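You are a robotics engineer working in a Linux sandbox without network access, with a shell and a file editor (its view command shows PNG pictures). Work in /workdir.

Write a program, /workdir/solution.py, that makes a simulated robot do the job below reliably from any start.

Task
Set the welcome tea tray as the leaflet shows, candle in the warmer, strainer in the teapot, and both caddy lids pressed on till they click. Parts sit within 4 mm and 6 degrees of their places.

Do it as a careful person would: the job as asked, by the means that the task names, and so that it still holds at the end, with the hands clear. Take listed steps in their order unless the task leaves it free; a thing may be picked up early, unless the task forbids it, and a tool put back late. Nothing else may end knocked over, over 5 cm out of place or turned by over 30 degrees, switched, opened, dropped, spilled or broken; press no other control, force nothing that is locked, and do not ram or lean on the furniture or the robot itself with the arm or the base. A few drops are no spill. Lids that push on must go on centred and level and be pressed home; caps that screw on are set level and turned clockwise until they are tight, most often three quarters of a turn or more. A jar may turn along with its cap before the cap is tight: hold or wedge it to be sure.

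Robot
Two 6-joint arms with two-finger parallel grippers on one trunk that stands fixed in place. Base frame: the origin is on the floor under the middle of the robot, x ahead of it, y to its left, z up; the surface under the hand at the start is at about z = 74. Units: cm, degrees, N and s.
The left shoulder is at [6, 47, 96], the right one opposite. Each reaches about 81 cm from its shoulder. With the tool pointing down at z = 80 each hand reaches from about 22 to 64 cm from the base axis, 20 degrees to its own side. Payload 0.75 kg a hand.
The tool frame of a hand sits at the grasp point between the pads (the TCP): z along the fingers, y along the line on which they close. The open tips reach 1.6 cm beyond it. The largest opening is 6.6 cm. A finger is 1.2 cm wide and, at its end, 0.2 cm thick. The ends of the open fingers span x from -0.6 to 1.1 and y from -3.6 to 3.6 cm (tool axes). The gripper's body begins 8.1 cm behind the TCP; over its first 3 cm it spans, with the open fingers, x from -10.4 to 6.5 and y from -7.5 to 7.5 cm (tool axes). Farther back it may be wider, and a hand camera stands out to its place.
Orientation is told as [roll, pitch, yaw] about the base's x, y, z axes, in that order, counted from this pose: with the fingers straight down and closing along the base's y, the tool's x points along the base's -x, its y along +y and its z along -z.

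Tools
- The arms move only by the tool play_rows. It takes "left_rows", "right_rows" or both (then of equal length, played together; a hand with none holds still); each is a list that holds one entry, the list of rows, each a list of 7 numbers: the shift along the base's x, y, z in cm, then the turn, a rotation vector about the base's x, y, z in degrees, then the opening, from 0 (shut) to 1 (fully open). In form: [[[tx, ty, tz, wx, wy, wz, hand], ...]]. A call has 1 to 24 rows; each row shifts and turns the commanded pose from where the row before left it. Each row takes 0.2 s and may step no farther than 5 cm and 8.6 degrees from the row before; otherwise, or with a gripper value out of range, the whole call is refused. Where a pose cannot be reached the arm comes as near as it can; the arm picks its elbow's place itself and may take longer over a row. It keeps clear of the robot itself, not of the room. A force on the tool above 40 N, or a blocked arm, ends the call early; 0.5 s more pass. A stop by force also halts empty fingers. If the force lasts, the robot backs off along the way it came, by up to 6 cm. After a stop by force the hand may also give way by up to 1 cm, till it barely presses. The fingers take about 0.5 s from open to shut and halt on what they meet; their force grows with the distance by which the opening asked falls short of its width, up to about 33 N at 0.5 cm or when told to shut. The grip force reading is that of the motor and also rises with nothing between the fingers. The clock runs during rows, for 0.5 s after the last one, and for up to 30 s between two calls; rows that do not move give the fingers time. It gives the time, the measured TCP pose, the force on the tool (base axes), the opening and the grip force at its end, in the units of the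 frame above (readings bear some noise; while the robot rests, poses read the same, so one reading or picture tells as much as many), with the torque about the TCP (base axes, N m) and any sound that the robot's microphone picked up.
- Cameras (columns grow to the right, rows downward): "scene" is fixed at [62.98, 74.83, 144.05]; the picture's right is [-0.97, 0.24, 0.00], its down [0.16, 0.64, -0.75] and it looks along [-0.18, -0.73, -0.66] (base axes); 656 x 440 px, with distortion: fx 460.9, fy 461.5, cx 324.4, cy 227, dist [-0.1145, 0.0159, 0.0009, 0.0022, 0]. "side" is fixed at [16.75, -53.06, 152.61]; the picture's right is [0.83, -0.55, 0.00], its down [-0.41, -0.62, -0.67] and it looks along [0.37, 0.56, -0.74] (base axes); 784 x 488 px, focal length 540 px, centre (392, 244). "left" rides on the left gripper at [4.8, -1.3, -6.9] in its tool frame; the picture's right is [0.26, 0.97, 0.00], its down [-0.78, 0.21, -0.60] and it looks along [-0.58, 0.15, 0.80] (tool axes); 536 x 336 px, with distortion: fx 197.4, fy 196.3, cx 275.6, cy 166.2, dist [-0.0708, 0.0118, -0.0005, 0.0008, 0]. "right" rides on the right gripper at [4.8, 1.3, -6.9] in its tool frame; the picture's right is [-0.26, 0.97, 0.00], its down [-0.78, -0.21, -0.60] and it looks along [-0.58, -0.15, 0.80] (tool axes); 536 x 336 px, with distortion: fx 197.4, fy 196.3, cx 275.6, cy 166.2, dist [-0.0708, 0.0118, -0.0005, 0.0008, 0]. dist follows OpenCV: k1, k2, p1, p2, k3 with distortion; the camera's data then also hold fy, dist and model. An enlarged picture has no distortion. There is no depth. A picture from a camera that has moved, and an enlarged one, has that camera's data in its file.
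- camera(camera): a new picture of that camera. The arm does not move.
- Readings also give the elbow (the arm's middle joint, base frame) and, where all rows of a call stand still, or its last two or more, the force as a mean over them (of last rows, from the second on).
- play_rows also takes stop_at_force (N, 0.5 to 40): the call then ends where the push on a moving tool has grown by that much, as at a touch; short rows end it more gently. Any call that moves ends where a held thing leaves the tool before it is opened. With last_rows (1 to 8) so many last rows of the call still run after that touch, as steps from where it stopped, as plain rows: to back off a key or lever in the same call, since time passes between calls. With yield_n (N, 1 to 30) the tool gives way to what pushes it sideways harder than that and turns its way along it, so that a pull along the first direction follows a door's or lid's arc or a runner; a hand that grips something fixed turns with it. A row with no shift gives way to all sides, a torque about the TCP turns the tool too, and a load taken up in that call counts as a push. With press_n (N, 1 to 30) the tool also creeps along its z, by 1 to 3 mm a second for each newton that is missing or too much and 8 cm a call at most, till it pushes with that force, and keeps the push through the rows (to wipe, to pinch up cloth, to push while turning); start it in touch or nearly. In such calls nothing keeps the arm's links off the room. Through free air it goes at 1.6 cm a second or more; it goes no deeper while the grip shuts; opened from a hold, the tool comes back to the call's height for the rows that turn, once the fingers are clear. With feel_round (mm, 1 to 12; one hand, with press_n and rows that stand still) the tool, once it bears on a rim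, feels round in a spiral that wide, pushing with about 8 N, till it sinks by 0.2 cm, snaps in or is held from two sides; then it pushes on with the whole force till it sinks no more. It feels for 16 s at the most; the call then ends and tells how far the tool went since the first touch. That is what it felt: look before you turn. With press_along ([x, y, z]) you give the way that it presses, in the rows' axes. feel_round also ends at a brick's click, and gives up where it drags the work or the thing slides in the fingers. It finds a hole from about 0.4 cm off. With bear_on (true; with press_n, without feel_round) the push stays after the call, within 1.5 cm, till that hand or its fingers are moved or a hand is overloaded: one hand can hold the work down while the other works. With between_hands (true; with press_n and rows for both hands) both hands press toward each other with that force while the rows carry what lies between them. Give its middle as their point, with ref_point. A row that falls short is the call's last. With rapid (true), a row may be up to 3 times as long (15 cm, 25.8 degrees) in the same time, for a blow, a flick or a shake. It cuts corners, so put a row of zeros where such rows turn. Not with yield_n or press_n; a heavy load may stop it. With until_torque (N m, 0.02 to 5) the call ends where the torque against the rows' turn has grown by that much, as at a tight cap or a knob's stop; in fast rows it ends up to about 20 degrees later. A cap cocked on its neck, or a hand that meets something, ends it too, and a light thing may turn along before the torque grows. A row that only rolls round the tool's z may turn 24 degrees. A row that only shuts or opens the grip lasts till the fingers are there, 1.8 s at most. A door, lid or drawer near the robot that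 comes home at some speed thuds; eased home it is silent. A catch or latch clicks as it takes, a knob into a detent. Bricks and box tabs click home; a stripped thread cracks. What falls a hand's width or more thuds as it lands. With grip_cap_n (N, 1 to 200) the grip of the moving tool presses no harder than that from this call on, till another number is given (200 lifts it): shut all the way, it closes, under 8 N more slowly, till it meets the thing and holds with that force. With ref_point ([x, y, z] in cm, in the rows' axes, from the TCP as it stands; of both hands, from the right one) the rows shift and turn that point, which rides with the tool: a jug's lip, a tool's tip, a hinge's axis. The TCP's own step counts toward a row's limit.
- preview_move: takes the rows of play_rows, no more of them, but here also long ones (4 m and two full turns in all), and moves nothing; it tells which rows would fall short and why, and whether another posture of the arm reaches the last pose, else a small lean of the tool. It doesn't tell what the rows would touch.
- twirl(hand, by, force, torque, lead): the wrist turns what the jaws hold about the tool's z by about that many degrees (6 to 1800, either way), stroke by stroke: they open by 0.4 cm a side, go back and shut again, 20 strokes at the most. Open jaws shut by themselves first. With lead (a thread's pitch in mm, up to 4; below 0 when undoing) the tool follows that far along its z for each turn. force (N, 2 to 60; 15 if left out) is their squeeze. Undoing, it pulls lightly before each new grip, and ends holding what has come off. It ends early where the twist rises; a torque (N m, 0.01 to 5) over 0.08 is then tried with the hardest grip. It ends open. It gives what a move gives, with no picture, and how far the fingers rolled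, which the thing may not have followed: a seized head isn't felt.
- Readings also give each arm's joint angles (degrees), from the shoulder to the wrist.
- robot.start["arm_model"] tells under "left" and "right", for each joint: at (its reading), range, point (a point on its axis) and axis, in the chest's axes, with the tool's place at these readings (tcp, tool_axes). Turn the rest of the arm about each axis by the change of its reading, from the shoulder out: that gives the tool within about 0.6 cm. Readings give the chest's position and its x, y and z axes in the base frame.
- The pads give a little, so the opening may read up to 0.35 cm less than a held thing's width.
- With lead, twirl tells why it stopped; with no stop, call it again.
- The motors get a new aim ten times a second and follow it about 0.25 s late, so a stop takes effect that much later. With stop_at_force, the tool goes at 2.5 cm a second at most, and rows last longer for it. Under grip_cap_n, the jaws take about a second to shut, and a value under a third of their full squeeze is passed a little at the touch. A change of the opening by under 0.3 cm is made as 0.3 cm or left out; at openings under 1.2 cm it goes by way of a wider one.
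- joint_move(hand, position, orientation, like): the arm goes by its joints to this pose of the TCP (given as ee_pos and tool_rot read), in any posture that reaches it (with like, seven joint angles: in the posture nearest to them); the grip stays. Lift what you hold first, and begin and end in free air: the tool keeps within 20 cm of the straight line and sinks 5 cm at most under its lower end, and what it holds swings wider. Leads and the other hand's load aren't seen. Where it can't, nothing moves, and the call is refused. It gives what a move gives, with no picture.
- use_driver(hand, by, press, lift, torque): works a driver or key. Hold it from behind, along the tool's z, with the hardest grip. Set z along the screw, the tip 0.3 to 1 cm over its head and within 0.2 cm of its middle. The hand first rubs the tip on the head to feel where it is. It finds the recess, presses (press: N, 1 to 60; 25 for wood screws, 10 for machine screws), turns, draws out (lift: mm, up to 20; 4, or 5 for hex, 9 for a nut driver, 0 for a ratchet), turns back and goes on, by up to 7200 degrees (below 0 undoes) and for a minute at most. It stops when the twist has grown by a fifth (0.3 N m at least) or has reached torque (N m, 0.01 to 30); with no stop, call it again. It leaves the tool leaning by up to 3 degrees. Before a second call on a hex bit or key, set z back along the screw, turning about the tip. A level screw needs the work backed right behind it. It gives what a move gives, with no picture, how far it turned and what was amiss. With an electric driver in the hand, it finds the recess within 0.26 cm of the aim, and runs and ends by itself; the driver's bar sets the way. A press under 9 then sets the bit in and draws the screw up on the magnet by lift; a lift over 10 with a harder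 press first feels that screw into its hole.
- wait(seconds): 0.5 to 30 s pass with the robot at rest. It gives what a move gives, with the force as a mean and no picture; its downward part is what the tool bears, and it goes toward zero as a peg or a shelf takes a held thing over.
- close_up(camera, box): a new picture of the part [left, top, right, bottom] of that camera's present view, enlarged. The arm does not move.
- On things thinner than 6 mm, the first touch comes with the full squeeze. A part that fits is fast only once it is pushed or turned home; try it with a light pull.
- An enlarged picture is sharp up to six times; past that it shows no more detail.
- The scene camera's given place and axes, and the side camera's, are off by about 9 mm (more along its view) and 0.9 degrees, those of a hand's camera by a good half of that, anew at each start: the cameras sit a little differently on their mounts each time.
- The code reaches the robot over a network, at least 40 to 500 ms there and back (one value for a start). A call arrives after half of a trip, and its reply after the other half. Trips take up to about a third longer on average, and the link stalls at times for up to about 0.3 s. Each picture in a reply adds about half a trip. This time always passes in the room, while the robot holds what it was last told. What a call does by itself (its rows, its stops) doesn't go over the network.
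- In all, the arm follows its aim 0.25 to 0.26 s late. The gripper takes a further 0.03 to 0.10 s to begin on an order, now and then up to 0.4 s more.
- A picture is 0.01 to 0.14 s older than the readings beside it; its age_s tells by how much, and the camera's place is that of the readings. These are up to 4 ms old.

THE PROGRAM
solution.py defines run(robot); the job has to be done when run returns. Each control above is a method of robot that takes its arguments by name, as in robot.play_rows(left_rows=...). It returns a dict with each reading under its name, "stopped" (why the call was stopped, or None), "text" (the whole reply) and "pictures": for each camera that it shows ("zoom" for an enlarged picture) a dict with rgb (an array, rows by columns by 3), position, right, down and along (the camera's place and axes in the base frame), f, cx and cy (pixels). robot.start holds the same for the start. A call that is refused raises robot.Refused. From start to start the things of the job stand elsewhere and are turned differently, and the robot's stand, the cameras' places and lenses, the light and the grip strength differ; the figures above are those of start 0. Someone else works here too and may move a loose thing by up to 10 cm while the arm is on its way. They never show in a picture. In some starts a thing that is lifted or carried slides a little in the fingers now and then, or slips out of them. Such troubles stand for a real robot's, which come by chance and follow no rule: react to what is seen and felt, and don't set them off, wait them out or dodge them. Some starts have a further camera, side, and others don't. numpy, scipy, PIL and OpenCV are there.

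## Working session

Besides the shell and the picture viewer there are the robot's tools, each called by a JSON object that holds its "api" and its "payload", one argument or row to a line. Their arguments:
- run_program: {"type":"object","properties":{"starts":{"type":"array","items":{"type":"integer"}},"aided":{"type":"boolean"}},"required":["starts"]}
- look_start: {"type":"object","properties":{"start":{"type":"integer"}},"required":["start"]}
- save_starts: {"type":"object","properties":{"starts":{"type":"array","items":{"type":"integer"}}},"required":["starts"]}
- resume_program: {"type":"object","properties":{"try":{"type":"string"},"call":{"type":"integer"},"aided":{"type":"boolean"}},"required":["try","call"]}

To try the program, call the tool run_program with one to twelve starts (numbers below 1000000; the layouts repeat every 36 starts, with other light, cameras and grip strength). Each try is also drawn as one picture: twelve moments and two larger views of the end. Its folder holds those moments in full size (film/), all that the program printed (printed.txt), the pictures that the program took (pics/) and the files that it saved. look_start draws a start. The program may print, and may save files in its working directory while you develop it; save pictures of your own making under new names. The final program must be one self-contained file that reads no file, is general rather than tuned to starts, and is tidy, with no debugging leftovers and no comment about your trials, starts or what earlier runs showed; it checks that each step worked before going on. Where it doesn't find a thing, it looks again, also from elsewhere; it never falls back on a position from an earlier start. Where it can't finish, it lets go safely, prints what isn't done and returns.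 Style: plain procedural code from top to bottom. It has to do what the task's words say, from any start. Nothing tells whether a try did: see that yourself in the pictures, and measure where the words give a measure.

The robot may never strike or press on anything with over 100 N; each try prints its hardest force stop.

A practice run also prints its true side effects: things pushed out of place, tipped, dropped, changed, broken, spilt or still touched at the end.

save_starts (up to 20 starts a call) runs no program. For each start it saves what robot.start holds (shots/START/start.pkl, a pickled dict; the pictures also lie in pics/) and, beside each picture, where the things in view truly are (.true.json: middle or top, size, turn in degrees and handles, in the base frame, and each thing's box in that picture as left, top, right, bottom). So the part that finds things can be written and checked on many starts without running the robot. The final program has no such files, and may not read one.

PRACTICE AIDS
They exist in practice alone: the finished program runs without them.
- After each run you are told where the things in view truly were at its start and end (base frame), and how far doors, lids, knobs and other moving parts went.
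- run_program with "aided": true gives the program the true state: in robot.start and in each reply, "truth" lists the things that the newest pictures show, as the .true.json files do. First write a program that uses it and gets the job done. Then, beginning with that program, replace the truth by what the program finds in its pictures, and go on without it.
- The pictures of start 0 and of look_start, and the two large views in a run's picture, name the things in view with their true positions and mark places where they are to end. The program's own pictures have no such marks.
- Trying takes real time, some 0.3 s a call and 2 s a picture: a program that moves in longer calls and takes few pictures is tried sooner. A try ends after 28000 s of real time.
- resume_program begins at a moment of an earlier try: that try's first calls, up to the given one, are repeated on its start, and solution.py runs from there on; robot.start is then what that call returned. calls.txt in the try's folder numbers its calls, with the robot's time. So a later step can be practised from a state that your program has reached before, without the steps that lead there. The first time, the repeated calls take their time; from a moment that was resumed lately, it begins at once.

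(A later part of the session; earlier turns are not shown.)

```bash
cd /workdir && cat src/a_base.py src/b_shapes.py src/c_edges.py
```

```text
import collections
import functools

import cv2
import numpy as np
from scipy.spatial.transform import Rotation

# Units: cm, degrees, N. Poses are 4 x 4 matrices in the base frame.

TABLE = 74.0
UP = np.array([0.0, 0.0, 1.0])


# ------------------------------------------------------------------ poses

def pose(R=np.eye(3), p=(0, 0, 0)):
    T = np.zeros(np.shape(R)[:-2] + (4, 4))
    T[..., :3, :3], T[..., :3, 3], T[..., 3, 3] = R, p, 1
    return T


def rot(axis, degrees):
    c, s = np.cos(np.radians(degrees)), np.sin(np.radians(degrees))
    i, j, k = (0, 1, 2) if axis == "z" else (2, 0, 1)
    R = np.zeros(np.shape(degrees) + (3, 3))
    R[..., i, i], R[..., i, j], R[..., j, i], R[..., j, j], R[..., k, k] = c, -s, s, c, 1
    return R


def inverse(T):
    return pose(T[:3, :3].T, -T[:3, :3].T @ T[:3, 3])


def apply(T, points):
    """Points moved by one pose, or a list of points moved by each of several poses."""
    return points @ T[..., :3, :3].swapaxes(-1, -2) + (T[:3, 3] if T.ndim == 2 else T[..., None, :3, 3])


def nudged(T, step):
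    """T shifted by step[:3] and turned about its own origin by the rotation vector step[3:]."""
    return pose(Rotation.from_rotvec(step[3:], degrees=True).as_matrix() @ T[:3, :3], T[:3, 3] + step[:3])


def difference(A, B):
    """The step that takes B to A."""
    return np.r_[A[:3, 3] - B[:3, 3], Rotation.from_matrix(A[:3, :3] @ B[:3, :3].T).as_rotvec(degrees=True)]


def unit(v):
    return v / (np.linalg.norm(v, axis=-1, keepdims=True) + 1e-12)


def heading(v):
    return np.degrees(np.arctan2(v[1], v[0]))


def wrap(degrees):
    return (degrees + 180) % 360 - 180


def lean(T):
    return np.degrees(np.arccos(np.clip(T[2, 2], -1, 1)))


def upright(x, y, z=TABLE, yaw=0.0):
    return pose(rot("z", yaw), (x, y, z))


def shifted(T, shift):
    places = T[..., :3, 3] + shift
    return pose(np.broadcast_to(T[..., :3, :3], places.shape + (3,)), places)


def raised(T, height):
    return shifted(T, np.multiply.outer(height, UP))


def levelled(T):
    """T turned about its origin, the shortest way, till its z points up."""
    turn = unit(np.cross(T[:3, 2], UP)) * lean(T)
    return nudged(T, np.r_[0, 0, 0, turn])

# ------------------------------------------------------------------ the parts
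# Cross sections as (radius, height over the foot), from the foot's middle outward and up.
# A third number marks a corner that shows as a circle in pictures.

PROFILES = {
    "warmer": [(0, 0), (4.5, 0), (4.59, 0.08, 1), (4.59, 4.12, 1), (4.53, 4.2), (4.24, 4.2, 1), (4.22, 4.1),
               (4.22, 0.8, 1), (2.02, 0.8, 1), (2.0, 0.4, 1), (0, 0.4)],
    "candle": [(0, 0), (1.82, 0), (1.89, 0.05, 1), (1.89, 1.6, 1), (0, 1.6)],
    "ring": [(3.9, 0), (4.1, 0), (4.1, 0.7), (4.6, 0.7), (4.6, 0.87, 1), (3.35, 0.87, 1), (3.35, 1.7, 1),
             (3.16, 1.7, 1), (3.1, 1.6), (3.1, 0.87, 1), (1.98, 0.87, 1), (1.98, 0.7), (3.9, 0.7)],
    "teapot": [(0, 0), (3.0, 0), (3.0, 0.8), (3.9, 1.5), (4.54, 2.5), (4.78, 3.6), (4.66, 4.75), (4.15, 5.82),
               (3.46, 6.65), (3.0, 6.93), (3.0, 7.4, 1), (2.56, 7.4, 1), (2.56, 6.5), (4.2, 3.6), (2.6, 1.0), (0, 1.0)],
    "strainer": [(0, 0), (2.25, 0), (2.35, 0.18, 1), (2.35, 4.0), (3.0, 4.0), (3.0, 4.18, 1), (2.46, 4.18),
                 (2.46, 5.0, 1), (2.19, 5.0, 1), (2.19, 0.2), (0, 0.2)],
    "lid": [(0, 0), (2.1, 0), (2.1, 0.7), (2.7, 0.7, 1), (2.7, 1.0, 1), (0.72, 1.6), (0.8, 2.8, 1), (0.5, 3.1, 1),
            (0, 3.1)],
    "caddy": [(0, 0), (2.12, 0), (2.19, 0.08, 1), (2.19, 4.74, 1), (2.08, 4.76), (2.02, 5.9), (1.97, 6.0, 1), (0, 6.0)],
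    "cap": [(2.15, 0), (2.35, 0, 1), (2.35, 1.46, 1), (2.21, 1.6, 1), (0, 1.6), (0, 1.4), (2.15, 1.4)],
    "cup": [(0, 0), (2.0, 0), (2.09, 0.1, 1), (2.09, 1.05), (2.68, 1.96), (2.89, 5.2, 1), (2.59, 5.2, 1), (2.4, 2.2),
            (1.8, 1.3), (0, 1.3)],
    "milk": [(0, 0), (1.35, 0, 1), (1.7, 2.42), (1.82, 2.42), (1.82, 2.5, 1), (0, 2.5)],
}
# The teapot's handle and spout as tubes in its x-z plane: (x, z, radius). The handle points along x.
TUBES = [[(4.3, 5.6, 0.5), (6.3, 5.9, 0.5), (7.4, 5.3, 0.5), (7.8, 4.2, 0.5), (7.3, 3.0, 0.5), (6.0, 2.4, 0.5),
          (4.4, 2.2, 0.5)],
         [(-4.4, 3.4, 0.9), (-6.0, 4.8, 0.68), (-6.7, 7.0, 0.45)]]

# The tray: x along its length, from the warmer's end to the caddies' end.
TRAY_HALF, TRAY_RIM, TRAY_TOP, TRAY_DECK, TRAY_FLOOR = (14.6, 10.1), 0.55, 2.1, 1.56, 0.82
RECESSES = {"warmer": (-8.03, 3.6, 4.68), "green": (3.03, 5.03, 2.28), "red": (10.13, 5.03, 2.28),
            "cup 1": (2.02, -5.2, 2.19), "cup 2": (9.92, -5.2, 2.19),
            "milk 1": (-10.85, -6.2, 1.55), "milk 2": (-5.23, -6.2, 1.55)}
DOT = 1.62
# For each place: what it is on, how high over that thing's foot, and how high the rim is that leads into it.
SEATS = {name: ("tray", TRAY_FLOOR, TRAY_DECK - TRAY_FLOOR) for name in RECESSES}
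SEATS.update({"candle": ("warmer", 0.4, 0.4), "ring": ("warmer", 3.5, 0.7), "teapot": ("ring", 0.87, 0.83),
              "strainer": ("teapot", 3.4, 4.0), "lid": ("strainer", 4.3, 0.7),
              "cap 1": ("green", 4.75, 1.25), "cap 2": ("red", 4.75, 1.25)})
# The leaflet's steps, by the places that they fill.
STEPS = [["warmer"], ["candle"], ["ring"], ["teapot"], ["strainer"], ["lid"], ["green", "red"], ["cap 1", "cap 2"],
         ["cup 1", "cup 2"], ["milk 1", "milk 2"]]
HANDLE_TURN = -60.0
CLICK = 0.15  # a caddy's lid goes down by this much as it clicks
GRAIN = 0.04

# A finger in the tool frame. Cross sections: z, x from and to, inner and outer face beyond half the opening.
FINGER = np.array([(1.6, -0.12, 0.98, -0.05, 0.15), (-3.3, -1.95, 1.9, 0.4, 2.4), (-4.7, -2.6, 2.9, 0.55, 2.85),
                   (-7.2, -2.3, 2.3, 0.7, 2.85)])
# Its three edges that the hand's camera sees against the background.
FINGER_EDGES = np.array([[(-0.14, -0.08, 1.6), (-2.32, 0.52, -4.43)], [(0.76, 0.18, 1.6), (1.52, 1.72, -2.06)],
                         [(-0.1, -0.07, 1.6), (1.0, -0.06, 1.6)]])
# The rest of the hand as balls (x, y, z, radius): rail, motor, wrist, camera, and the box on its stalk.
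BALLS = np.array([(x, y, -8.4, 1.4) for x in (-1.7, 1.7) for y in np.linspace(-6.4, 6.4, 7)]
                 + [(-1.3, 0, -11.5, 3.2), (0, 0, -15.5, 3.2), (0, 0, -20, 4.0)]
                 + [(5.3, y, -8.1, 1.1) for y in (-1.3, 1.3)]
                 + [(x, y, z, 1.4) for x, z in ((-5.5, -12), (-8, -11.7), (-10.1, -10.8)) for y in (-1.1, 1.1)])
OPEN = 6.6


def section(kind):
    return np.array([corner[:2] for corner in PROFILES[kind]], float)


@functools.cache
def extent(kind):
    """Radius and height of the upright cylinder that holds the thing."""
    if kind == "tray":
        return float(np.hypot(*TRAY_HALF)), TRAY_TOP
    radius, height = section(kind).max(0)
    return (8.4 if kind == "teapot" else radius), height


@functools.cache
def depth_table(kind, roofed):
    """Signed distance to the surface, by height and radius, with a border of 1 cm."""
    size = np.ceil((section(kind).max(0) + 2) / GRAIN).astype(int)
    full = np.zeros(size[::-1], np.uint8)
    cv2.fillPoly(full, [np.round((section(kind) + (0, 1)) / GRAIN).astype(np.int32)], 1)
    table = (cv2.distanceTransform(1 - full, cv2.DIST_L2, 5) - cv2.distanceTransform(full, cv2.DIST_L2, 5)) * GRAIN
    return np.minimum.accumulate(table[::-1])[::-1] if roofed else table


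def tube_distance(tube, P):
    best = np.full(P.shape[:-1], np.inf)
    for (x0, z0, r0), (x1, z1, r1) in zip(tube, tube[1:]):
        dx, dz = P[..., 0] - x0, P[..., 2] - z0
        t = np.clip((dx * (x1 - x0) + dz * (z1 - z0)) / ((x1 - x0) ** 2 + (z1 - z0) ** 2), 0, 1)
        gap = np.sqrt((dx - t * (x1 - x0)) ** 2 + P[..., 1] ** 2 + (dz - t * (z1 - z0)) ** 2)
        best = np.minimum(best, gap - r0 - t * (r1 - r0))
    return best


def distance(kind, P, roofed=False):
    """Signed distance from points in the thing's frame to its surface. Roofed, all below an overhang is inside."""
    if kind == "tray":
        x, y, z = P[..., 0], P[..., 1], P[..., 2]
        out = np.maximum(abs(x) - TRAY_HALF[0], abs(y) - TRAY_HALF[1])
        hole = functools.reduce(np.maximum, [r - np.hypot(x - u, y - v) for u, v, r in RECESSES.values()])
        hollow = np.minimum(np.maximum(z - TRAY_DECK, np.minimum(hole, z - TRAY_FLOOR)), -out - TRAY_RIM)
        return np.maximum(np.maximum(out, z - TRAY_TOP), hollow)
    table = depth_table(kind, roofed)
    r, z = np.hypot(P[..., 0], P[..., 1]) / GRAIN, (P[..., 2] + 1) / GRAIN
    i, j = np.clip(z, 0, table.shape[0] - 1), np.minimum(r, table.shape[1] - 1)
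    gap = table[np.rint(i).astype(int), np.rint(j).astype(int)] + np.hypot(z - i, r - j) * GRAIN * 0.8
    if kind == "teapot":
        for tube in TUBES:
            for floor in (-np.inf, 5.0, 6.8) if roofed else (-np.inf,):
                gap = np.minimum(gap, tube_distance(tube, np.maximum(P, (-np.inf, -np.inf, floor))))
    return gap


def circle(x, y, z, radius, step):
    a = np.linspace(0, 2 * np.pi, int(np.clip(2 * np.pi * radius / step, 10, 110)), endpoint=False)
    return (np.c_[x + radius * np.cos(a), y + radius * np.sin(a), np.full(len(a), z)],
            np.c_[-np.sin(a), np.cos(a), np.zeros(len(a))])


def along(a, b, step):
    count = int(np.clip(np.linalg.norm(np.subtract(b, a)) / step, 1, 60))
    return a + np.outer((np.arange(count) + 0.5) / count, np.subtract(b, a))


def tray_edges(eye, step):
    parts = []
    for name, (u, v, r) in RECESSES.items():
        parts += [circle(u, v, TRAY_DECK, r, step), circle(u, v, TRAY_FLOOR, r, step)]
        if name in ("green", "red"):
            parts.append(circle(u, v, TRAY_FLOOR + 0.02, DOT, step))
    corners = np.array([(1, 1), (-1, 1), (-1, -1), (1, -1), (1, 1)]) * TRAY_HALF
    for a, b in zip(corners, corners[1:]):
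        facing = unit(a + b) @ (eye[:2] - a) > 0
        line = along(np.r_[a, 0 if facing else TRAY_TOP], np.r_[b, 0 if facing else TRAY_TOP], 1.5 * step)
        parts.append((line, np.tile(unit(np.r_[b - a, 0]), (len(line), 1))))
    return parts


def round_edges(kind, eye, step):
    parts = [circle(0, 0, corner[1], corner[0], step) for corner in PROFILES[kind] if len(corner) == 3]
    points, reach, bearing = section(kind), np.hypot(eye[0], eye[1]), np.arctan2(eye[1], eye[0])
    top = points[:, 1].argmax()
    for k in range(1, top):
        a, b = points[k], points[k + 1]
        if b[1] - a[1] < 0.3:
            continue
        rz = along(a, b, step)
        slope = np.tile(unit(b - a), (len(rz), 1))
        if kind == "teapot" and 2 <= k <= top - 3:
            t = np.linalg.norm(rz - a, axis=1, keepdims=True) / np.linalg.norm(b - a)
            slope = unit((1 - t) * unit(b - points[k - 1]) + t * unit(points[k + 2] - a))
        cosine = (slope[:, 1] * rz[:, 0] - slope[:, 0] * (rz[:, 1] - eye[2])) / (slope[:, 1] * reach + 1e-9)
        rz, slope, cosine = (w[abs(cosine) < 0.98] for w in (rz, slope, cosine))
        for side in (-1, 1):
            c, s = np.cos(bearing + side * np.arccos(cosine)), np.sin(bearing + side * np.arccos(cosine))
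            parts.append((np.c_[rz[:, 0] * c, rz[:, 0] * s, rz[:, 1]],
                          np.c_[slope[:, 0] * c, slope[:, 0] * s, slope[:, 1]]))
    for tube in TUBES if kind == "teapot" else []:
        for a, b in zip(tube, tube[1:]):
            xzr = along(a, b, step)
            middle = np.c_[xzr[:, 0], np.zeros(len(xzr)), xzr[:, 1]]
            way = np.tile(unit(np.array([b[0] - a[0], 0, b[1] - a[1]])), (len(xzr), 1))
            across = unit(np.cross(way, middle - eye)) * xzr[:, 2:]
            parts += [(middle + across, way), (middle - across, way)]
    return parts


def finger_edges(step):
    parts = []
    for side in (-1, 1):
        for a, b in (FINGER_EDGES + (0, OPEN / 2, 0)) * (1, side, 1):
            line = along(a, b, step)
            parts.append((line, np.tile(unit(b - a), (len(line), 1))))
    return parts


def finger_sections(heights, width):
    """The corners of both fingers' cross sections at these heights: (finger, height, corner, xyz)."""
    x0, x1, y0, y1 = (np.interp(-heights, -FINGER[:, 0], FINGER[:, k]) for k in range(1, 5))
    corners = np.array([(x, y + width / 2, heights) for x, y in ((x0, y0), (x1, y0), (x1, y1), (x0, y1))])
    return np.array([corners.transpose(2, 0, 1) * (1, side, 1) for side in (-1, 1)])

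# ------------------------------------------------------------------ pictures and edges
# A thing is a dict with "name", "kind" and "pose". A view is a picture with the pose of its camera.

FAR = 500.0


def make_view(picture):
    axes = np.array([picture["right"], picture["down"], picture["along"]], float).T
    rgb = np.ascontiguousarray(picture["rgb"], np.uint8)
    read = pose(Rotation.from_matrix(axes).as_matrix(), picture["position"])
    return {"rgb": rgb, "read": read, "pose": read.copy(), "f": picture["f"],
            "scale": np.array([picture["f"], picture.get("fy") or picture["f"]]),
            "centre": np.array([picture["cx"], picture["cy"]]),
            "dist": np.zeros(5) if picture.get("dist") is None else np.array(picture["dist"], float),
            "log": cv2.GaussianBlur(np.log(rgb.astype(np.float32) + 25), (0, 0), 0.7),
            "fingers": np.full(rgb.shape[:2], FAR, np.float32)}


def to_pixels(view, local):
    """Pixels of points given in the camera's frame; far outside the picture where they are not in front."""
    depth = np.maximum(local[..., 2], 0.1)
    x, y = local[..., 0] / depth, local[..., 1] / depth
    k1, k2, p1, p2, k3 = view["dist"]
    r2 = np.minimum(x * x + y * y, 4.0)
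    k = np.maximum(1 + r2 * (k1 + r2 * (k2 + r2 * k3)), 0.7)
    bent = np.stack([x * k + 2 * p1 * x * y + p2 * (r2 + 2 * x * x), y * k + p1 * (r2 + 2 * y * y) + 2 * p2 * x * y], -1)
    return bent * view["scale"] + view["centre"] - 0.5


def project(view, points):
    return to_pixels(view, apply(inverse(view["pose"]), points))


def in_picture(view, pixels, border=0):
    height, width = view["rgb"].shape[:2]
    return ((pixels[..., 0] >= border) & (pixels[..., 0] <= width - 1 - border)
            & (pixels[..., 1] >= border) & (pixels[..., 1] <= height - 1 - border))


def lookup(image, pixels):
    """Image values at an array of pixels."""
    flat = pixels.reshape(-1, 2).astype(np.float32)
    padded = np.zeros((len(flat) // 1024 + 1, 1024, 2), np.float32)
    padded.reshape(-1, 2)[:len(flat)] = flat
    values = cv2.remap(image, padded, None, cv2.INTER_LINEAR, borderMode=cv2.BORDER_REPLICATE)
    return values.reshape(padded.size // 2, -1)[:len(flat)].reshape(pixels.shape[:-1] + image.shape[2:])


def draw_fingers(view, mount, width):
    """Notes for each pixel of a hand's view how far away the finger is that shows there."""
    sections = apply(inverse(mount), finger_sections(np.linspace(1.6, -7.2, 23), width))
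    for piece in np.concatenate([sections[:, :-1], sections[:, 1:]], 2).swapaxes(0, 1).reshape(-1, 8, 3):
        if piece[:, 2].min() > 0.5:
            hull = cv2.convexHull(np.rint(to_pixels(view, piece)).astype(np.int32))
            cv2.fillConvexPoly(view["fingers"], hull, float(np.linalg.norm(piece, axis=1).mean() - 0.3))
    view["fingers"] = cv2.erode(view["fingers"], np.ones((7, 7), np.uint8))


def in_sight(view, points, pixels):
    """Which points lie in the picture and are not behind the fingers."""
    return in_picture(view, pixels, 1) & (lookup(view["fingers"], pixels)
                                          > np.linalg.norm(points - view["pose"][:3, 3], axis=-1))


def hidden(points, eye, things):
    """Which of the points lie behind one of the things, seen from the eye."""
    ways, lengths = unit(eye - points), np.linalg.norm(eye - points, axis=1)
    blocked = np.zeros(len(points), bool)
    for thing in things:
        radius, height = extent(thing["kind"])
        back = inverse(thing["pose"])
        P, W = apply(back, points), ways @ back[:3, :3].T
        middle = np.array([0, 0, height / 2])
        nearest = np.einsum("ij,ij->i", middle - P, W)
        half = radius ** 2 + height ** 2 / 4 - ((P + nearest[:, None] * W - middle) ** 2).sum(1)
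        half = np.sqrt(np.maximum(half, 0))
        t, end = np.maximum(nearest - half, 0.12), np.minimum(nearest + half, lengths)
        live = np.flatnonzero((t < end) & ~blocked)
        for _ in range(40):
            if not len(live):
                break
            gap = distance(thing["kind"], P[live] + t[live, None] * W[live])
            blocked[live[gap < -0.06]] = True
            t[live] += np.maximum(gap, 0.12)
            live = live[(gap >= -0.06) & (t[live] < end[live])]
    return blocked


def outline(view, thing, things, spacing=4.0):
    """The thing's edges that this view can see: points, and normals square to edge and line of sight."""
    eye, kind = view["pose"][:3, 3], thing["kind"]
    local_eye = apply(inverse(thing["pose"]), eye)
    step = spacing * max(np.linalg.norm(local_eye) - 2, 6) / view["f"]
    parts = (finger_edges(step) if kind == "fingers" else tray_edges(local_eye, step) if kind == "tray"
             else round_edges(kind, local_eye, step))
    points = apply(thing["pose"], np.vstack([p for p, _ in parts]))
    normals = np.cross(np.vstack([t for _, t in parts]) @ thing["pose"][:3, :3].T, unit(points - eye))
    keep = in_sight(view, points, project(view, points)) & (np.linalg.norm(normals, axis=1) > 0.25)
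    points, normals = points[keep], unit(normals[keep])
    if kind != "fingers" and len(points):
        keep = ~hidden(points, eye, [thing] + [other for other in things if other is not thing])
        points, normals = points[keep], normals[keep]
    return points, normals


def find_edges(view, points, normals, reach):
    """Searches across each edge point. Gives the best few offsets in pixels, their weights and a pixel's size."""
    depth = np.linalg.norm(points - view["pose"][:3, 3], axis=1, keepdims=True)
    pixels = project(view, points)
    across = project(view, points + normals * depth / view["f"]) - pixels
    size = depth[:, 0] / np.linalg.norm(across, axis=1) / view["f"]
    across = unit(across)
    offsets = np.arange(-reach - 1.5, reach + 1.6, 0.5)
    line = pixels[:, None] + offsets[None, :, None] * across[:, None]
    side = across[:, None, ::-1] * (-1, 1)
    values = lookup(view["log"], line) + lookup(view["log"], line + side) + lookup(view["log"], line - side)
    slope = np.linalg.norm(values[:, 2:] - values[:, :-2], axis=2) / 3
    before, here, after = slope[:, :-2], slope[:, 1:-1], slope[:, 2:]
    strength = np.where((here > before) & (here >= after) & in_sight(view, points[:, None], line[:, 2:-2]), here, 0)
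    where = offsets[2:-2] + 0.25 * (before - after) / np.minimum(before - 2 * here + after, -1e-9)
    best = np.argsort(-strength, axis=1)[:, :4]
    strength, where = np.take_along_axis(strength, best, 1), np.take_along_axis(where, best, 1)
    weight = strength ** 2 / (strength ** 2 + 0.04 ** 2)
    return where * (weight > 0), weight, size


def fit_edges(view, shown, things, loose, expected, doubt, reaches=(4, 2)):
    """Moves the loose items (things, or the view itself) till the edges of the shown things fit the picture.

    expected and doubt are the items' poses and their joint covariance as known before. Gives the covariance
    afterwards and, by name, the share of each shown thing's edge points that were found and their number.
    """
    slots = {id(item): slice(6 * k, 6 * k + 6) for k, item in enumerate(loose)}
    prior, found = np.linalg.inv(doubt), {}
    for reach in reaches:
        blocks = []
        for thing in shown:
            points, normals = outline(view, thing, things)
            if len(points) < 6:
                continue
            where, weight, size = find_edges(view, points, normals, reach)
            J = np.zeros((len(points), len(prior)))
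            for item, sign in ((view, -1), (thing, 1)):
                if id(item) in slots:
                    lever = np.radians(np.cross(points - item["pose"][:3, 3], normals))
                    J[:, slots[id(item)]] = sign * np.c_[normals, lever] / size[:, None]
            trust = np.full(len(points), min(1, 60 / len(points)) ** 0.5 / 4)
            blocks.append((J, where, weight, trust, thing["name"]))
        if not blocks:
            break
        J, where, weight, trust = (np.concatenate([block[k] for block in blocks]) for k in range(4))
        start = np.concatenate([difference(item["pose"], before) for item, before in zip(loose, expected)])
        step, finest = np.zeros(len(prior)), max(reach / 6, 0.5)
        for sigma in np.r_[np.geomspace(reach / 2, finest, 6), finest, finest]:
            miss = where - (J @ step)[:, None]
            share = weight ** 2 * np.exp(-0.5 * (miss / sigma) ** 2)
            share *= (trust / (share.sum(1) + 0.12) / sigma ** 2)[:, None]
            A = (J * share.sum(1, keepdims=True)).T @ J + prior
            step += np.linalg.solve(A, J.T @ (share * miss).sum(1) - prior @ (start + step))
        doubt = np.linalg.inv(A)
        for item in loose:
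            item["pose"] = nudged(item["pose"], step[slots[id(item)]])
        found = {name: (float(((abs(where - (J @ step)[:, None]) < 1.0) * weight).max(1).mean()), len(J))
                 for J, where, weight, _, name in blocks}
    return doubt, found


def edge_distances(view):
    """For eight edge directions, how far each pixel is from an edge that runs that way."""
    if "edges" not in view:
        smooth = cv2.GaussianBlur(view["log"], (0, 0), 0.6)
        gx, gy = cv2.Sobel(smooth, -1, 1, 0) / 8, cv2.Sobel(smooth, -1, 0, 1) / 8
        xx, yy, xy = (gx * gx).sum(2), (gy * gy).sum(2), (gx * gy).sum(2)
        angle, size = 0.5 * np.arctan2(2 * xy, xx - yy), np.sqrt(xx + yy)
        gx, gy = (np.clip(size * w * 20000, -32000, 32000).astype(np.int16) for w in (np.cos(angle), np.sin(angle)))
        edge = cv2.Canny(gx, gy, 400, 900, L2gradient=True) > 0
        maps = [cv2.distanceTransform((~(edge & (abs(np.sin(angle - k * np.pi / 8)) < 0.36))).astype(np.uint8),
                                      cv2.DIST_L2, 3) for k in range(8)]
        view["edges"] = np.minimum(np.array(maps), 60).astype(np.float16)
    return view["edges"]


def match_scores(view, local, directions, sigma):
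    """How well sets of edge points (set, point, xyz in the camera's frame) lie on edges of the picture."""
    pixels = to_pixels(view, local)
    inside = in_picture(view, pixels)
    index = np.where(inside[..., None], pixels + 0.5, 0).astype(int)
    gap = edge_distances(view)[directions, index[..., 1], index[..., 0]].astype(np.float32)
    inside &= view["fingers"][index[..., 1], index[..., 0]] > np.linalg.norm(local, axis=-1)
    return np.where(inside, 1 / (1 + (gap / sigma) ** 2), 0.3)


def edge_directions(view, points, normals):
    eye = view["pose"][:3, 3]
    way = project(view, points + 0.01 * np.cross(normals, unit(points - eye))) - project(view, points)
    return np.rint(np.arctan2(way[:, 0], -way[:, 1]) * 8 / np.pi).astype(int) % 8


def search(view, item, shown, things, doubt, tries=800):
    """Coarse search for the pose of the view or of one thing, as far afield as the covariance says."""
    edges = [outline(view, thing, things, 7.0) for thing in shown]
    points, normals = np.vstack([p for p, _ in edges]), np.vstack([n for _, n in edges])
    if len(points) < 12:
        return 0.0
    random = np.random.default_rng(0)
    pick = random.permutation(len(points))[:160]
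    points, directions = points[pick], edge_directions(view, points[pick], normals[pick])
    root = np.linalg.cholesky(doubt)
    origin, back = item["pose"][:3, 3], inverse(view["pose"])
    draws = random.standard_normal((2 * tries, 6)) * 1.2
    draws[0] = 0
    for sigma, width in ((4.0, 0.45), (3.0, 0.25), (2.2, 0.14), (1.6, 0.08), (1.3, 0.04), (1.2, 0)):
        steps = draws @ root.T
        turns = Rotation.from_rotvec(steps[:, 3:], degrees=True).as_matrix()
        if item is view:
            moved = (points - origin - steps[:, None, :3]) @ turns + origin
        else:
            moved = (points - origin) @ turns.transpose(0, 2, 1) + origin + steps[:, None, :3]
        scores = match_scores(view, apply(back, moved), directions, sigma).mean(1)
        order = np.argsort(0.003 * (draws ** 2).sum(1) - scores)
        best = draws[order[:30]]
        draws = np.vstack([best, best[random.integers(30, size=tries) * random.integers(31, size=tries) // 30]
                           + random.standard_normal((tries, 6)) * width * random.uniform(0.3, 1.5, (tries, 1))])
    item["pose"] = nudged(item["pose"], steps[order[0]])
    return float(scores[order[0]])
```

```bash
cd /workdir && cat src/d_arms.py src/e_world.py
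```

```text
# ------------------------------------------------------------------ the arms
# The motors sag and stick, so each joint is told more than it is to go: ARMS keeps what it was last told ("aim"),
# where it reads ("q") and by how much it sags. "errors" are what the cameras tell about the readings: six joint
# offsets, and six numbers of slack in the tool's own frame.

HANDS = ("left", "right")
SIDE = {"left": -1, "right": 1}
SHOULDER = {"left": np.array([6.0, 47.0, 96.0]), "right": np.array([6.0, -47.0, 96.0])}
UPPER_ARM, BEND, FOREARM, HAND = np.hypot(30, 6), np.degrees(np.arctan2(6, 30)), 30.0, 20.0
LOWEST = np.array([-170, -100, 19, -170, 10, -170])
HIGHEST = np.array([170, 69.8, 170, 170, 122, 170])
SAG = np.array([0, 1.1, 0.6, 0, 0.1, 0])
STICK = np.array([0.22, 0.72, 0.42, 0.18, 0.18, 0.25])
STIFFNESS = np.array([0.75, 4.6, 4.0, 0.18, 0.65, 0.18])  # N m per degree
DOWN = np.diag([-1.0, 1.0, -1.0])
ARMS, SOUNDS = {}, []


class Trouble(Exception):
    """A step did not go as planned."""


def arm_poses(hand, q):
    """The elbow's place and the tool's pose for joint angles."""
    waist = rot("z", SIDE[hand] * q[..., 0])
    elbow = SHOULDER[hand] + (waist @ rot("y", q[..., 1] + BEND))[..., 2] * UPPER_ARM
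    forearm = waist @ rot("y", q[..., 1] + q[..., 2])
    R = forearm @ rot("z", SIDE[hand] * q[..., 3]) @ rot("y", q[..., 4]) @ rot("z", SIDE[hand] * q[..., 5])
    return elbow, pose(R, elbow + forearm[..., 2] * FOREARM + R[..., 2] * HAND)


def joint_angles(hand, T):
    """Joint angles for tool poses; the arm is straight where a pose is too far."""
    x, y, z = np.moveaxis(T[..., :3, 3] - HAND * T[..., :3, 2] - SHOULDER[hand], -1, 0)
    elbow = np.arccos(np.clip((x * x + y * y + z * z - UPPER_ARM ** 2 - FOREARM ** 2) / (2 * UPPER_ARM * FOREARM), -1, 1))
    shoulder = np.arctan2(np.hypot(x, y), z) - np.arctan2(FOREARM * np.sin(elbow), UPPER_ARM + FOREARM * np.cos(elbow))
    waist, shoulder, elbow = np.degrees([np.arctan2(y, x), shoulder, elbow])
    M = (rot("z", waist) @ rot("y", shoulder + elbow)).swapaxes(-1, -2) @ T[..., :3, :3]
    twist, pitch, roll = np.degrees([np.arctan2(M[..., 1, 2], M[..., 0, 2]), np.arccos(np.clip(M[..., 2, 2], -1, 1)),
                                     np.arctan2(M[..., 2, 1], -M[..., 2, 0])])
    return np.stack([SIDE[hand] * waist, shoulder - BEND, elbow + BEND, SIDE[hand] * twist, pitch, SIDE[hand] * roll], -1)


def true_tool(hand, q=None, errors=None):
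    """Where the fingers truly are at these readings."""
    errors = ARMS[hand]["errors"] if errors is None else errors
    return arm_poses(hand, (ARMS[hand]["q"] if q is None else q) + errors[:6])[1] @ nudged(np.eye(4), errors[6:])


def readings_for(hand, T):
    """The readings at which the fingers truly have these poses."""
    errors = ARMS[hand]["errors"]
    return joint_angles(hand, T @ inverse(nudged(np.eye(4), errors[6:]))) - errors[:6]


def within_reach(hand, T, elbow=LOWEST[2]):
    """Readings for the poses, or for the nearest ones toward the shoulder that leave the elbow bent so far."""
    back = unit((SHOULDER[hand] - T[..., :3, 3] + HAND * T[..., :3, 2]) * (1, 1, 0))
    pull, step = np.full(T.shape[:-2], 12.75), 6.4
    for _ in range(8):
        q = readings_for(hand, shifted(T, (pull - step)[..., None] * back))
        pull, step = pull - step * ((q[..., 2] >= elbow) & (q[..., 1] <= HIGHEST[1])), step / 2
    return np.clip(readings_for(hand, shifted(T, pull[..., None] * back)), LOWEST - 3, HIGHEST + 3)


def with_bent_elbow(hand, T, ends):
    """Readings for poses on a way. Away from its ends the elbow stays bent: a straight arm reads false forces."""
    gaps = [np.linalg.norm(T[..., :3, 3] - true_tool(hand, q)[:3, 3], axis=-1) for q in ends]
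    return within_reach(hand, T, np.min([q[2] + 4 * gap for q, gap in zip(ends, gaps)], 0).clip(LOWEST[2], 36))


def tool_pose(place, azimuth, tilt=0.0):
    """Fingers down, closing level, then tilted toward the azimuth. The camera is on the far side from it."""
    return pose(rot("z", azimuth) @ rot("y", -tilt) @ DOWN, place)


def take_readings(reply):
    if reply.get("heard"):
        SOUNDS.append(str(reply["heard"]))
    for hand, arm in ARMS.items():
        if hand + "_ee_pos" not in reply:
            continue
        R = Rotation.from_euler("xyz", reply[hand + "_tool_rot"], degrees=True).as_matrix() @ DOWN
        arm["read"], arm["width"] = pose(R, reply[hand + "_ee_pos"]), reply[hand + "_width"]
        q = np.delete(np.array(reply[hand + "_joint angles"], float), 2)
        poses = arm_poses(hand, q + np.vstack([np.zeros(6), 0.1 * np.eye(6)]))[1]
        weights = np.array([30, 30, 30, 8, 8, 8])
        J = np.array([difference(T, poses[0]) * 10 * weights for T in poses[1:]]).T
        arm["q"] = q + np.linalg.solve(J.T @ J + 100 * np.eye(6), J.T @ (difference(arm["read"], poses[0]) * weights))
    return reply


def eased(length):
    """Positions along a way, a step of 1 at the most, that speed up and slow down gently."""
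    count = 2
    while True:
        k = np.arange(count)
        steps = np.minimum(1, np.minimum(0.2 + 0.3 * k, 0.06 + 0.1 * k[::-1] + 0.045 * k[::-1] ** 2))
        if steps.sum() >= length:
            return np.cumsum(steps) * length / steps.sum()
        count += 1


def rows_through(hand, aims, pace):
    """Rows that take the arm through these aims, in calls of at most 24, each with the aim at its end."""
    fine = np.vstack([np.linspace(a, b, 8, endpoint=False) for a, b in zip(aims, aims[1:])] + [aims[-1]])
    poses = arm_poses(hand, fine)[1]
    shifts = np.linalg.norm(np.diff(poses[:, :3, 3], axis=0), axis=1)
    turns = Rotation.from_matrix(poses[1:, :3, :3] @ poses[:-1, :3, :3].swapaxes(1, 2)).magnitude()
    sizes = np.max([shifts / 4.3, np.degrees(turns) / 7.6, abs(np.diff(fine, axis=0)).max(1) / 12], 0)
    way = np.r_[0, np.cumsum(sizes / pace + 1e-9)]
    count = int(way[-1] / 19.5) + 1
    calls, last = [], poses[0]
    for k in range(count):
        marks = k * way[-1] / count + eased(way[-1] / count)
        q = np.array([np.interp(marks, way, fine[:, j]) for j in range(6)]).T
        rows = []
        for T in arm_poses(hand, q)[1]:
            rows.append(difference(T, last).tolist() + [ARMS[hand]["opening"]])
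            last = T
        calls.append((rows, q[-1]))
    return calls


def play(robot, hand, rows, **options):
    reply = take_readings(robot.play_rows(**{hand + "_rows": [rows]}, **options))
    if reply["stopped"]:
        ARMS[hand]["aim"], ARMS[hand]["astray"] = ARMS[hand]["q"] - ARMS[hand]["sag"], True
    return reply


def aim_through(robot, hand, aims, pace):
    for rows, aim in rows_through(hand, [ARMS[hand]["aim"]] + aims, pace):
        ARMS[hand]["aim"] = aim
        reply = play(robot, hand, rows)
        if reply["stopped"]:
            raise Trouble(f"the {hand} arm was {reply['stopped']}")
    return reply


def move(robot, hand, way, pace=1.0, free=True):
    """Takes the joints through these readings. Only a move through free air tells about the sag."""
    arm = ARMS[hand]
    start, lead, aims = arm["q"], arm["aim"] - arm["q"] + arm["sag"], []
    for before, q in zip([start] + list(way), way):
        moving = abs(q - before) > 0.02
        lead = np.where(moving, STICK * np.sign(q - before), lead)
        if before is start:
            aims.append(start - arm["sag"] + lead)
        aims.append(np.clip(q - arm["sag"] + lead, LOWEST - 4, HIGHEST + (4, 0.1, 4, 4, 4, 4)))
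    aim_through(robot, hand, aims, pace)
    if free:
        lag = arm["q"] - arm["aim"]
        followed = moving & ((arm["q"] - start) * np.sign(lead) > 0.03) | (abs(q - start) > 3)
        sag = np.where(followed, lag + lead.clip(-STICK, STICK), np.clip(arm["sag"], lag - STICK, lag + STICK))
        sag = np.where(moving & ~followed, lag + np.sign(lead) * (STICK - 0.1), sag)
        arm["sag"] = arm["sag"] + (sag - arm["sag"]) * np.clip(0.35 + abs(sag - arm["sag"]) / 2, 0, 0.85)


def straight_way(hand, start, goal):
    step = difference(goal, start)
    count = int(max(np.linalg.norm(step[:3]) / 1.5, np.linalg.norm(step[3:]) / 8)) + 1
    return list(within_reach(hand, np.array([nudged(start, step * k / count) for k in range(1, count + 1)])))


def levers(hand, q, point):
    """A point of the tool: its place, and how far it goes for one degree of each joint."""
    places = apply(true_tool(hand, q + np.vstack([np.zeros(6), 0.1 * np.eye(6)])), point[None])[:, 0]
    return places[0], (places[1:] - places[0]).T * 10


def push_offsets(hand, q, point, force):
    """How far beyond their readings the joints are to be told to go for a push straight down at this point."""
    return -np.degrees(levers(hand, q, point)[1][2]) / 100 * force / STIFFNESS


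def rise_by(robot, hand, height, pace=0.5):
    move(robot, hand, straight_way(hand, true_tool(hand), raised(true_tool(hand), height)), pace)


def way_to(hand, goal, point):
    """A straight way that brings a point of the tool to its place in the goal; if short, with the wrist at rest."""
    q, place = ARMS[hand]["q"].copy(), apply(goal, point)
    if np.linalg.norm(apply(true_tool(hand), point) - place) < 2:
        for _ in range(4):
            here, J = levers(hand, q, point)
            q[:3] += np.linalg.solve(J[:, :3].T @ J[:, :3] + 2e-4 * np.eye(3), J[:, :3].T @ (place - here))
        T = true_tool(hand, q)
        if (np.linalg.norm(difference(T, goal)[3:]) < 1.8 and np.linalg.norm(apply(T, point) - place) < 0.03
                and q[2] > LOWEST[2] - 3 and q[1] < HIGHEST[1] + 0.3):
            return [q]
    return straight_way(hand, true_tool(hand), goal)


def steer(robot, hand, goal, point, sideways=0.05, upward=0.12, tries=6):
    """Moves till the point of the tool reads as near to its place as asked. Gives what is left over."""
    for attempt in range(tries + 1):
        miss = apply(true_tool(hand), point) - apply(goal, point)
        turn = np.linalg.norm(difference(true_tool(hand), goal)[3:])
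        if attempt == tries or np.hypot(*miss[:2]) < sideways and abs(miss[2]) < upward and turn < 2.2:
            return miss
        move(robot, hand, way_to(hand, goal, point), 0.5)


def set_fingers(robot, hand, width, force=200):
    ARMS[hand]["opening"] = float(np.clip(width / OPEN, 0, 1))
    return play(robot, hand, [[0, 0, 0, 0, 0, 0, ARMS[hand]["opening"]]] * 2, grip_cap_n=force)


def go_by_joints(robot, hand, T):
    """A move to a pose that is given outright, so that the arm's aim is known again."""
    arm, q = ARMS[hand], joint_angles(hand, T)
    angles = Rotation.from_matrix(T[:3, :3] @ DOWN).as_euler("xyz", degrees=True)
    take_readings(robot.joint_move(hand=hand, position=T[:3, 3].tolist(), orientation=angles.tolist(),
                                   like=np.insert(q, 2, 0).tolist()))
    arm.update(aim=q, sag=SAG.copy(), astray=False)


# ------------------------------------------------------------------ what is known about the table
# One Kalman filter holds both arms' errors and the poses of all things, so each picture of a hand's camera
# calibrates the arm and locates the things at once. A held thing is kept apart, as its pose in the tool.

KINDS = {"tray": "tray", "warmer": "warmer", "candle": "candle", "ring": "ring", "teapot": "teapot",
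         "strainer": "strainer", "lid": "lid", "green": "caddy", "red": "caddy", "cap 1": "cap", "cap 2": "cap",
         "cup 1": "cup", "cup 2": "cup", "milk 1": "milk", "milk 2": "milk"}
SLOTS = {"left": slice(0, 12), "right": slice(12, 24)}
SLOTS.update({name: slice(24 + 6 * k, 30 + 6 * k) for k, name in enumerate(KINDS)})
OFFSETS = np.array([1.2, 1.2, 2.0, 2.5, 3.0, 3.0])
SLACK = np.array([0.14, 0.14, 0.12, 0.3, 0.3, 0.3])
THINGS, WORLD = {}, {}


def spread(sideways, upward, tilt, turn):
    return np.diag(np.square([sideways, sideways, upward, tilt, tilt, turn]))


def forget(name, doubt):
    WORLD["doubt"][SLOTS[name]] = 0
    WORLD["doubt"][:, SLOTS[name]] = 0
    WORLD["doubt"][SLOTS[name], SLOTS[name]] = doubt


def loosen(thing, sideways, upward=0.0, tilt=0.0, turn=0.0):
    slot = SLOTS[thing["name"]]
    WORLD["doubt"][slot, slot] += spread(sideways, upward, tilt, turn if thing["kind"] in ("tray", "teapot") else 0)


def put_on_map(name, T, sideways=0.3, upward=0.01, tilt=0.05, beside=None):
    """Enters a thing with so much doubt; beside another thing, on top of the doubt about where that one is."""
    thing = THINGS.setdefault(name, {"name": name, "kind": KINDS[name], "seat": None, "clicked": False})
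    thing.update(pose=T, lost=False, held=False, askew=tilt > 1)
    forget(name, np.zeros((6, 6)))
    if beside not in (None, name):
        own, other = (slice(SLOTS[each].start, SLOTS[each].start + 2) for each in (name, beside))
        WORLD["doubt"][own] = WORLD["doubt"][other]
        WORLD["doubt"][:, own] = WORLD["doubt"][:, other]
    turn = 15 * sideways if name in ("tray", "teapot") else 0.01
    WORLD["doubt"][SLOTS[name], SLOTS[name]] += spread(sideways, upward, tilt, turn)
    return thing


def held_thing():
    return next((thing for thing in THINGS.values() if thing["held"]), None)


def standing(*but):
    return [thing for thing in THINGS.values() if not thing["held"] and not any(thing is other for other in but)]


def seated_in(place):
    return next((thing for thing in THINGS.values() if thing["seat"] == place), None)


def things_on(thing):
    return [other for other in THINGS.values() if other["seat"] and SEATS[other["seat"]][0] == thing["name"]]


def riders(thing):
    """What stays in or on a thing while it is carried: the candle, or a lid that has clicked."""
    return [other for other in things_on(thing) if other["kind"] == "candle" or other["clicked"]]


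def seat_pose(place):
    """The pose in the tray's frame that the leaflet gives to this place."""
    support, height, _ = SEATS[place]
    return upright(*RECESSES[place][:2], height, HANDLE_TURN) if support == "tray" else raised(seat_pose(support), height)


def place_of(place):
    """The pose that a thing has in this place, on its support as that stands or, if it is to move, will stand."""
    support, height, _ = SEATS[place]
    stays = support == "tray" or seated_in(support) or (seated_in(place) or place == "candle") and support in THINGS
    under = levelled(THINGS[support]["pose"]) if stays else place_of(support)
    x, y = RECESSES[place][:2] if place in RECESSES else (0, 0)
    return upright(*apply(under, np.array([x, y, height])), heading(THINGS["tray"]["pose"][:, 0]) + HANDLE_TURN)


def camera_pose(view, errors=None):
    return true_tool(view["hand"], view["q"], errors) @ ARMS[view["hand"]]["mount"]


def take_view(robot, hand):
    view = make_view(robot.camera(camera=hand)["pictures"][hand])
    view.update(hand=hand, tool=ARMS[hand]["read"])
    return view


def prepare(view):
    arm = ARMS[view["hand"]]
    view["q"] = joint_angles(view["hand"], view["read"] @ inverse(arm["read mount"]))
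    view["pose"] = camera_pose(view)
    draw_fingers(view, arm["mount"], arm["width"])
    return view


def calibrate_mount(hand, views):
    """Finds where the camera sits, as read and in truth, from pictures in which the open fingers stay put."""
    mounts = np.median([inverse(view["tool"]) @ view["read"] for view in views], 0)
    read = pose(Rotation.from_matrix(mounts[:3, :3]).as_matrix(), mounts[:3, 3])
    view = {key: views[0][key] for key in ("rgb", "f", "scale", "centre", "dist")}
    view.update(pose=read, log=np.median([each["log"] for each in views], 0),
                fingers=np.full_like(views[0]["fingers"], FAR))
    fingers, doubt = [{"name": "fingers", "kind": "fingers", "pose": np.eye(4)}], spread(0.35, 0.45, 0.35, 0.35)
    search(view, view, fingers, fingers, doubt, 2000)
    fit_edges(view, fingers, fingers, [view], [read], doubt, (3, 2, 2))
    ARMS[hand].update({"read mount": read, "mount": view["pose"]})


def agreement(found):
    """The share of all edge points that were found."""
    return sum(share * count for share, count in found.values()) / (sum(count for _, count in found.values()) + 10)


def observe(view, tries=500):
    """Takes one view into the filter. Gives each shown thing's share of edges found, and their number."""
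    arm, slot = ARMS[view["hand"]], SLOTS[view["hand"]]
    way = difference(view["read"], arm.get("last look", np.eye(4)))
    keep = 0.97 * np.exp(-np.linalg.norm(way[:3]) / 12 - np.linalg.norm(way[3:]) / 40)
    S, slack = WORLD["doubt"], slice(slot.start + 6, slot.stop)
    arm["last look"] = view["read"]
    arm["errors"][6:] *= keep
    S[slack] *= keep
    S[:, slack] *= keep
    S[slack, slack] += np.diag((1 - keep ** 2) * SLACK ** 2)
    view["pose"] = camera_pose(view)
    eye = view["pose"][:3, 3]
    near = [thing for thing in standing() if np.linalg.norm(thing["pose"][:3, 3] - eye) < 55]
    for thing in THINGS.values():
        if thing["held"]:
            thing["pose"] = true_tool(view["hand"], view["q"]) @ thing["grip"]
    blocking = [thing for thing in THINGS.values() if not thing["lost"]]
    shown = [thing for thing in near if not thing["lost"] and len(outline(view, thing, [], 8.0)[0]) > 3]
    if not shown:
        return {}
    H = np.zeros((6 + 6 * len(shown), len(S)))
    H[:6, slot] = np.array([difference(camera_pose(view, arm["errors"] + 0.01 * e), view["pose"]) * 100
                            for e in np.eye(12)]).T
    for k, thing in enumerate(shown):
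        loosen(thing, 0.012, 0.004, 0.02, 0.03)
        H[6 + 6 * k:12 + 6 * k, SLOTS[thing["name"]]] = np.eye(6)
    loose, before = [view] + shown, H @ S @ H.T
    expected = [item["pose"] for item in loose]
    search(view, view, shown, blocking, before[:6, :6] + spread(0.1, 0.1, 0.1, 0.1), tries)
    after, found = fit_edges(view, shown, blocking, loose, expected, before)
    step = np.concatenate([difference(item["pose"], T) for item, T in zip(loose, expected)])
    if agreement(found) < 0.4:
        for item, T in zip(loose, expected):
            item["pose"] = T
        return found
    gain = np.linalg.solve(before, H @ S).T
    for hand in HANDS:
        ARMS[hand]["errors"] += gain[SLOTS[hand]] @ step
    for thing in standing(*shown):
        thing["pose"] = nudged(thing["pose"], gain[SLOTS[thing["name"]]] @ step)
    S -= gain @ (before - after) @ gain.T
    S[:] = (S + S.T) / 2
    return found


def refit(views, thing, doubt, tries=0):
    """Fits one thing to views whose poses are taken as known. Gives the share of its edges that were found."""
    things, found = [other for other in THINGS.values() if not other["lost"]], {}
    for k, view in enumerate(views):
        expected = thing["pose"]
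        if tries and not found:
            search(view, thing, [thing], things, doubt, tries)
        doubt, shares = fit_edges(view, [thing], things, [thing], [expected], doubt)
        doubt = doubt + spread(0.15, 0.05, 0.1, 0.1)
        found.update({k: share for share in shares.values()})
    return agreement(found)
```

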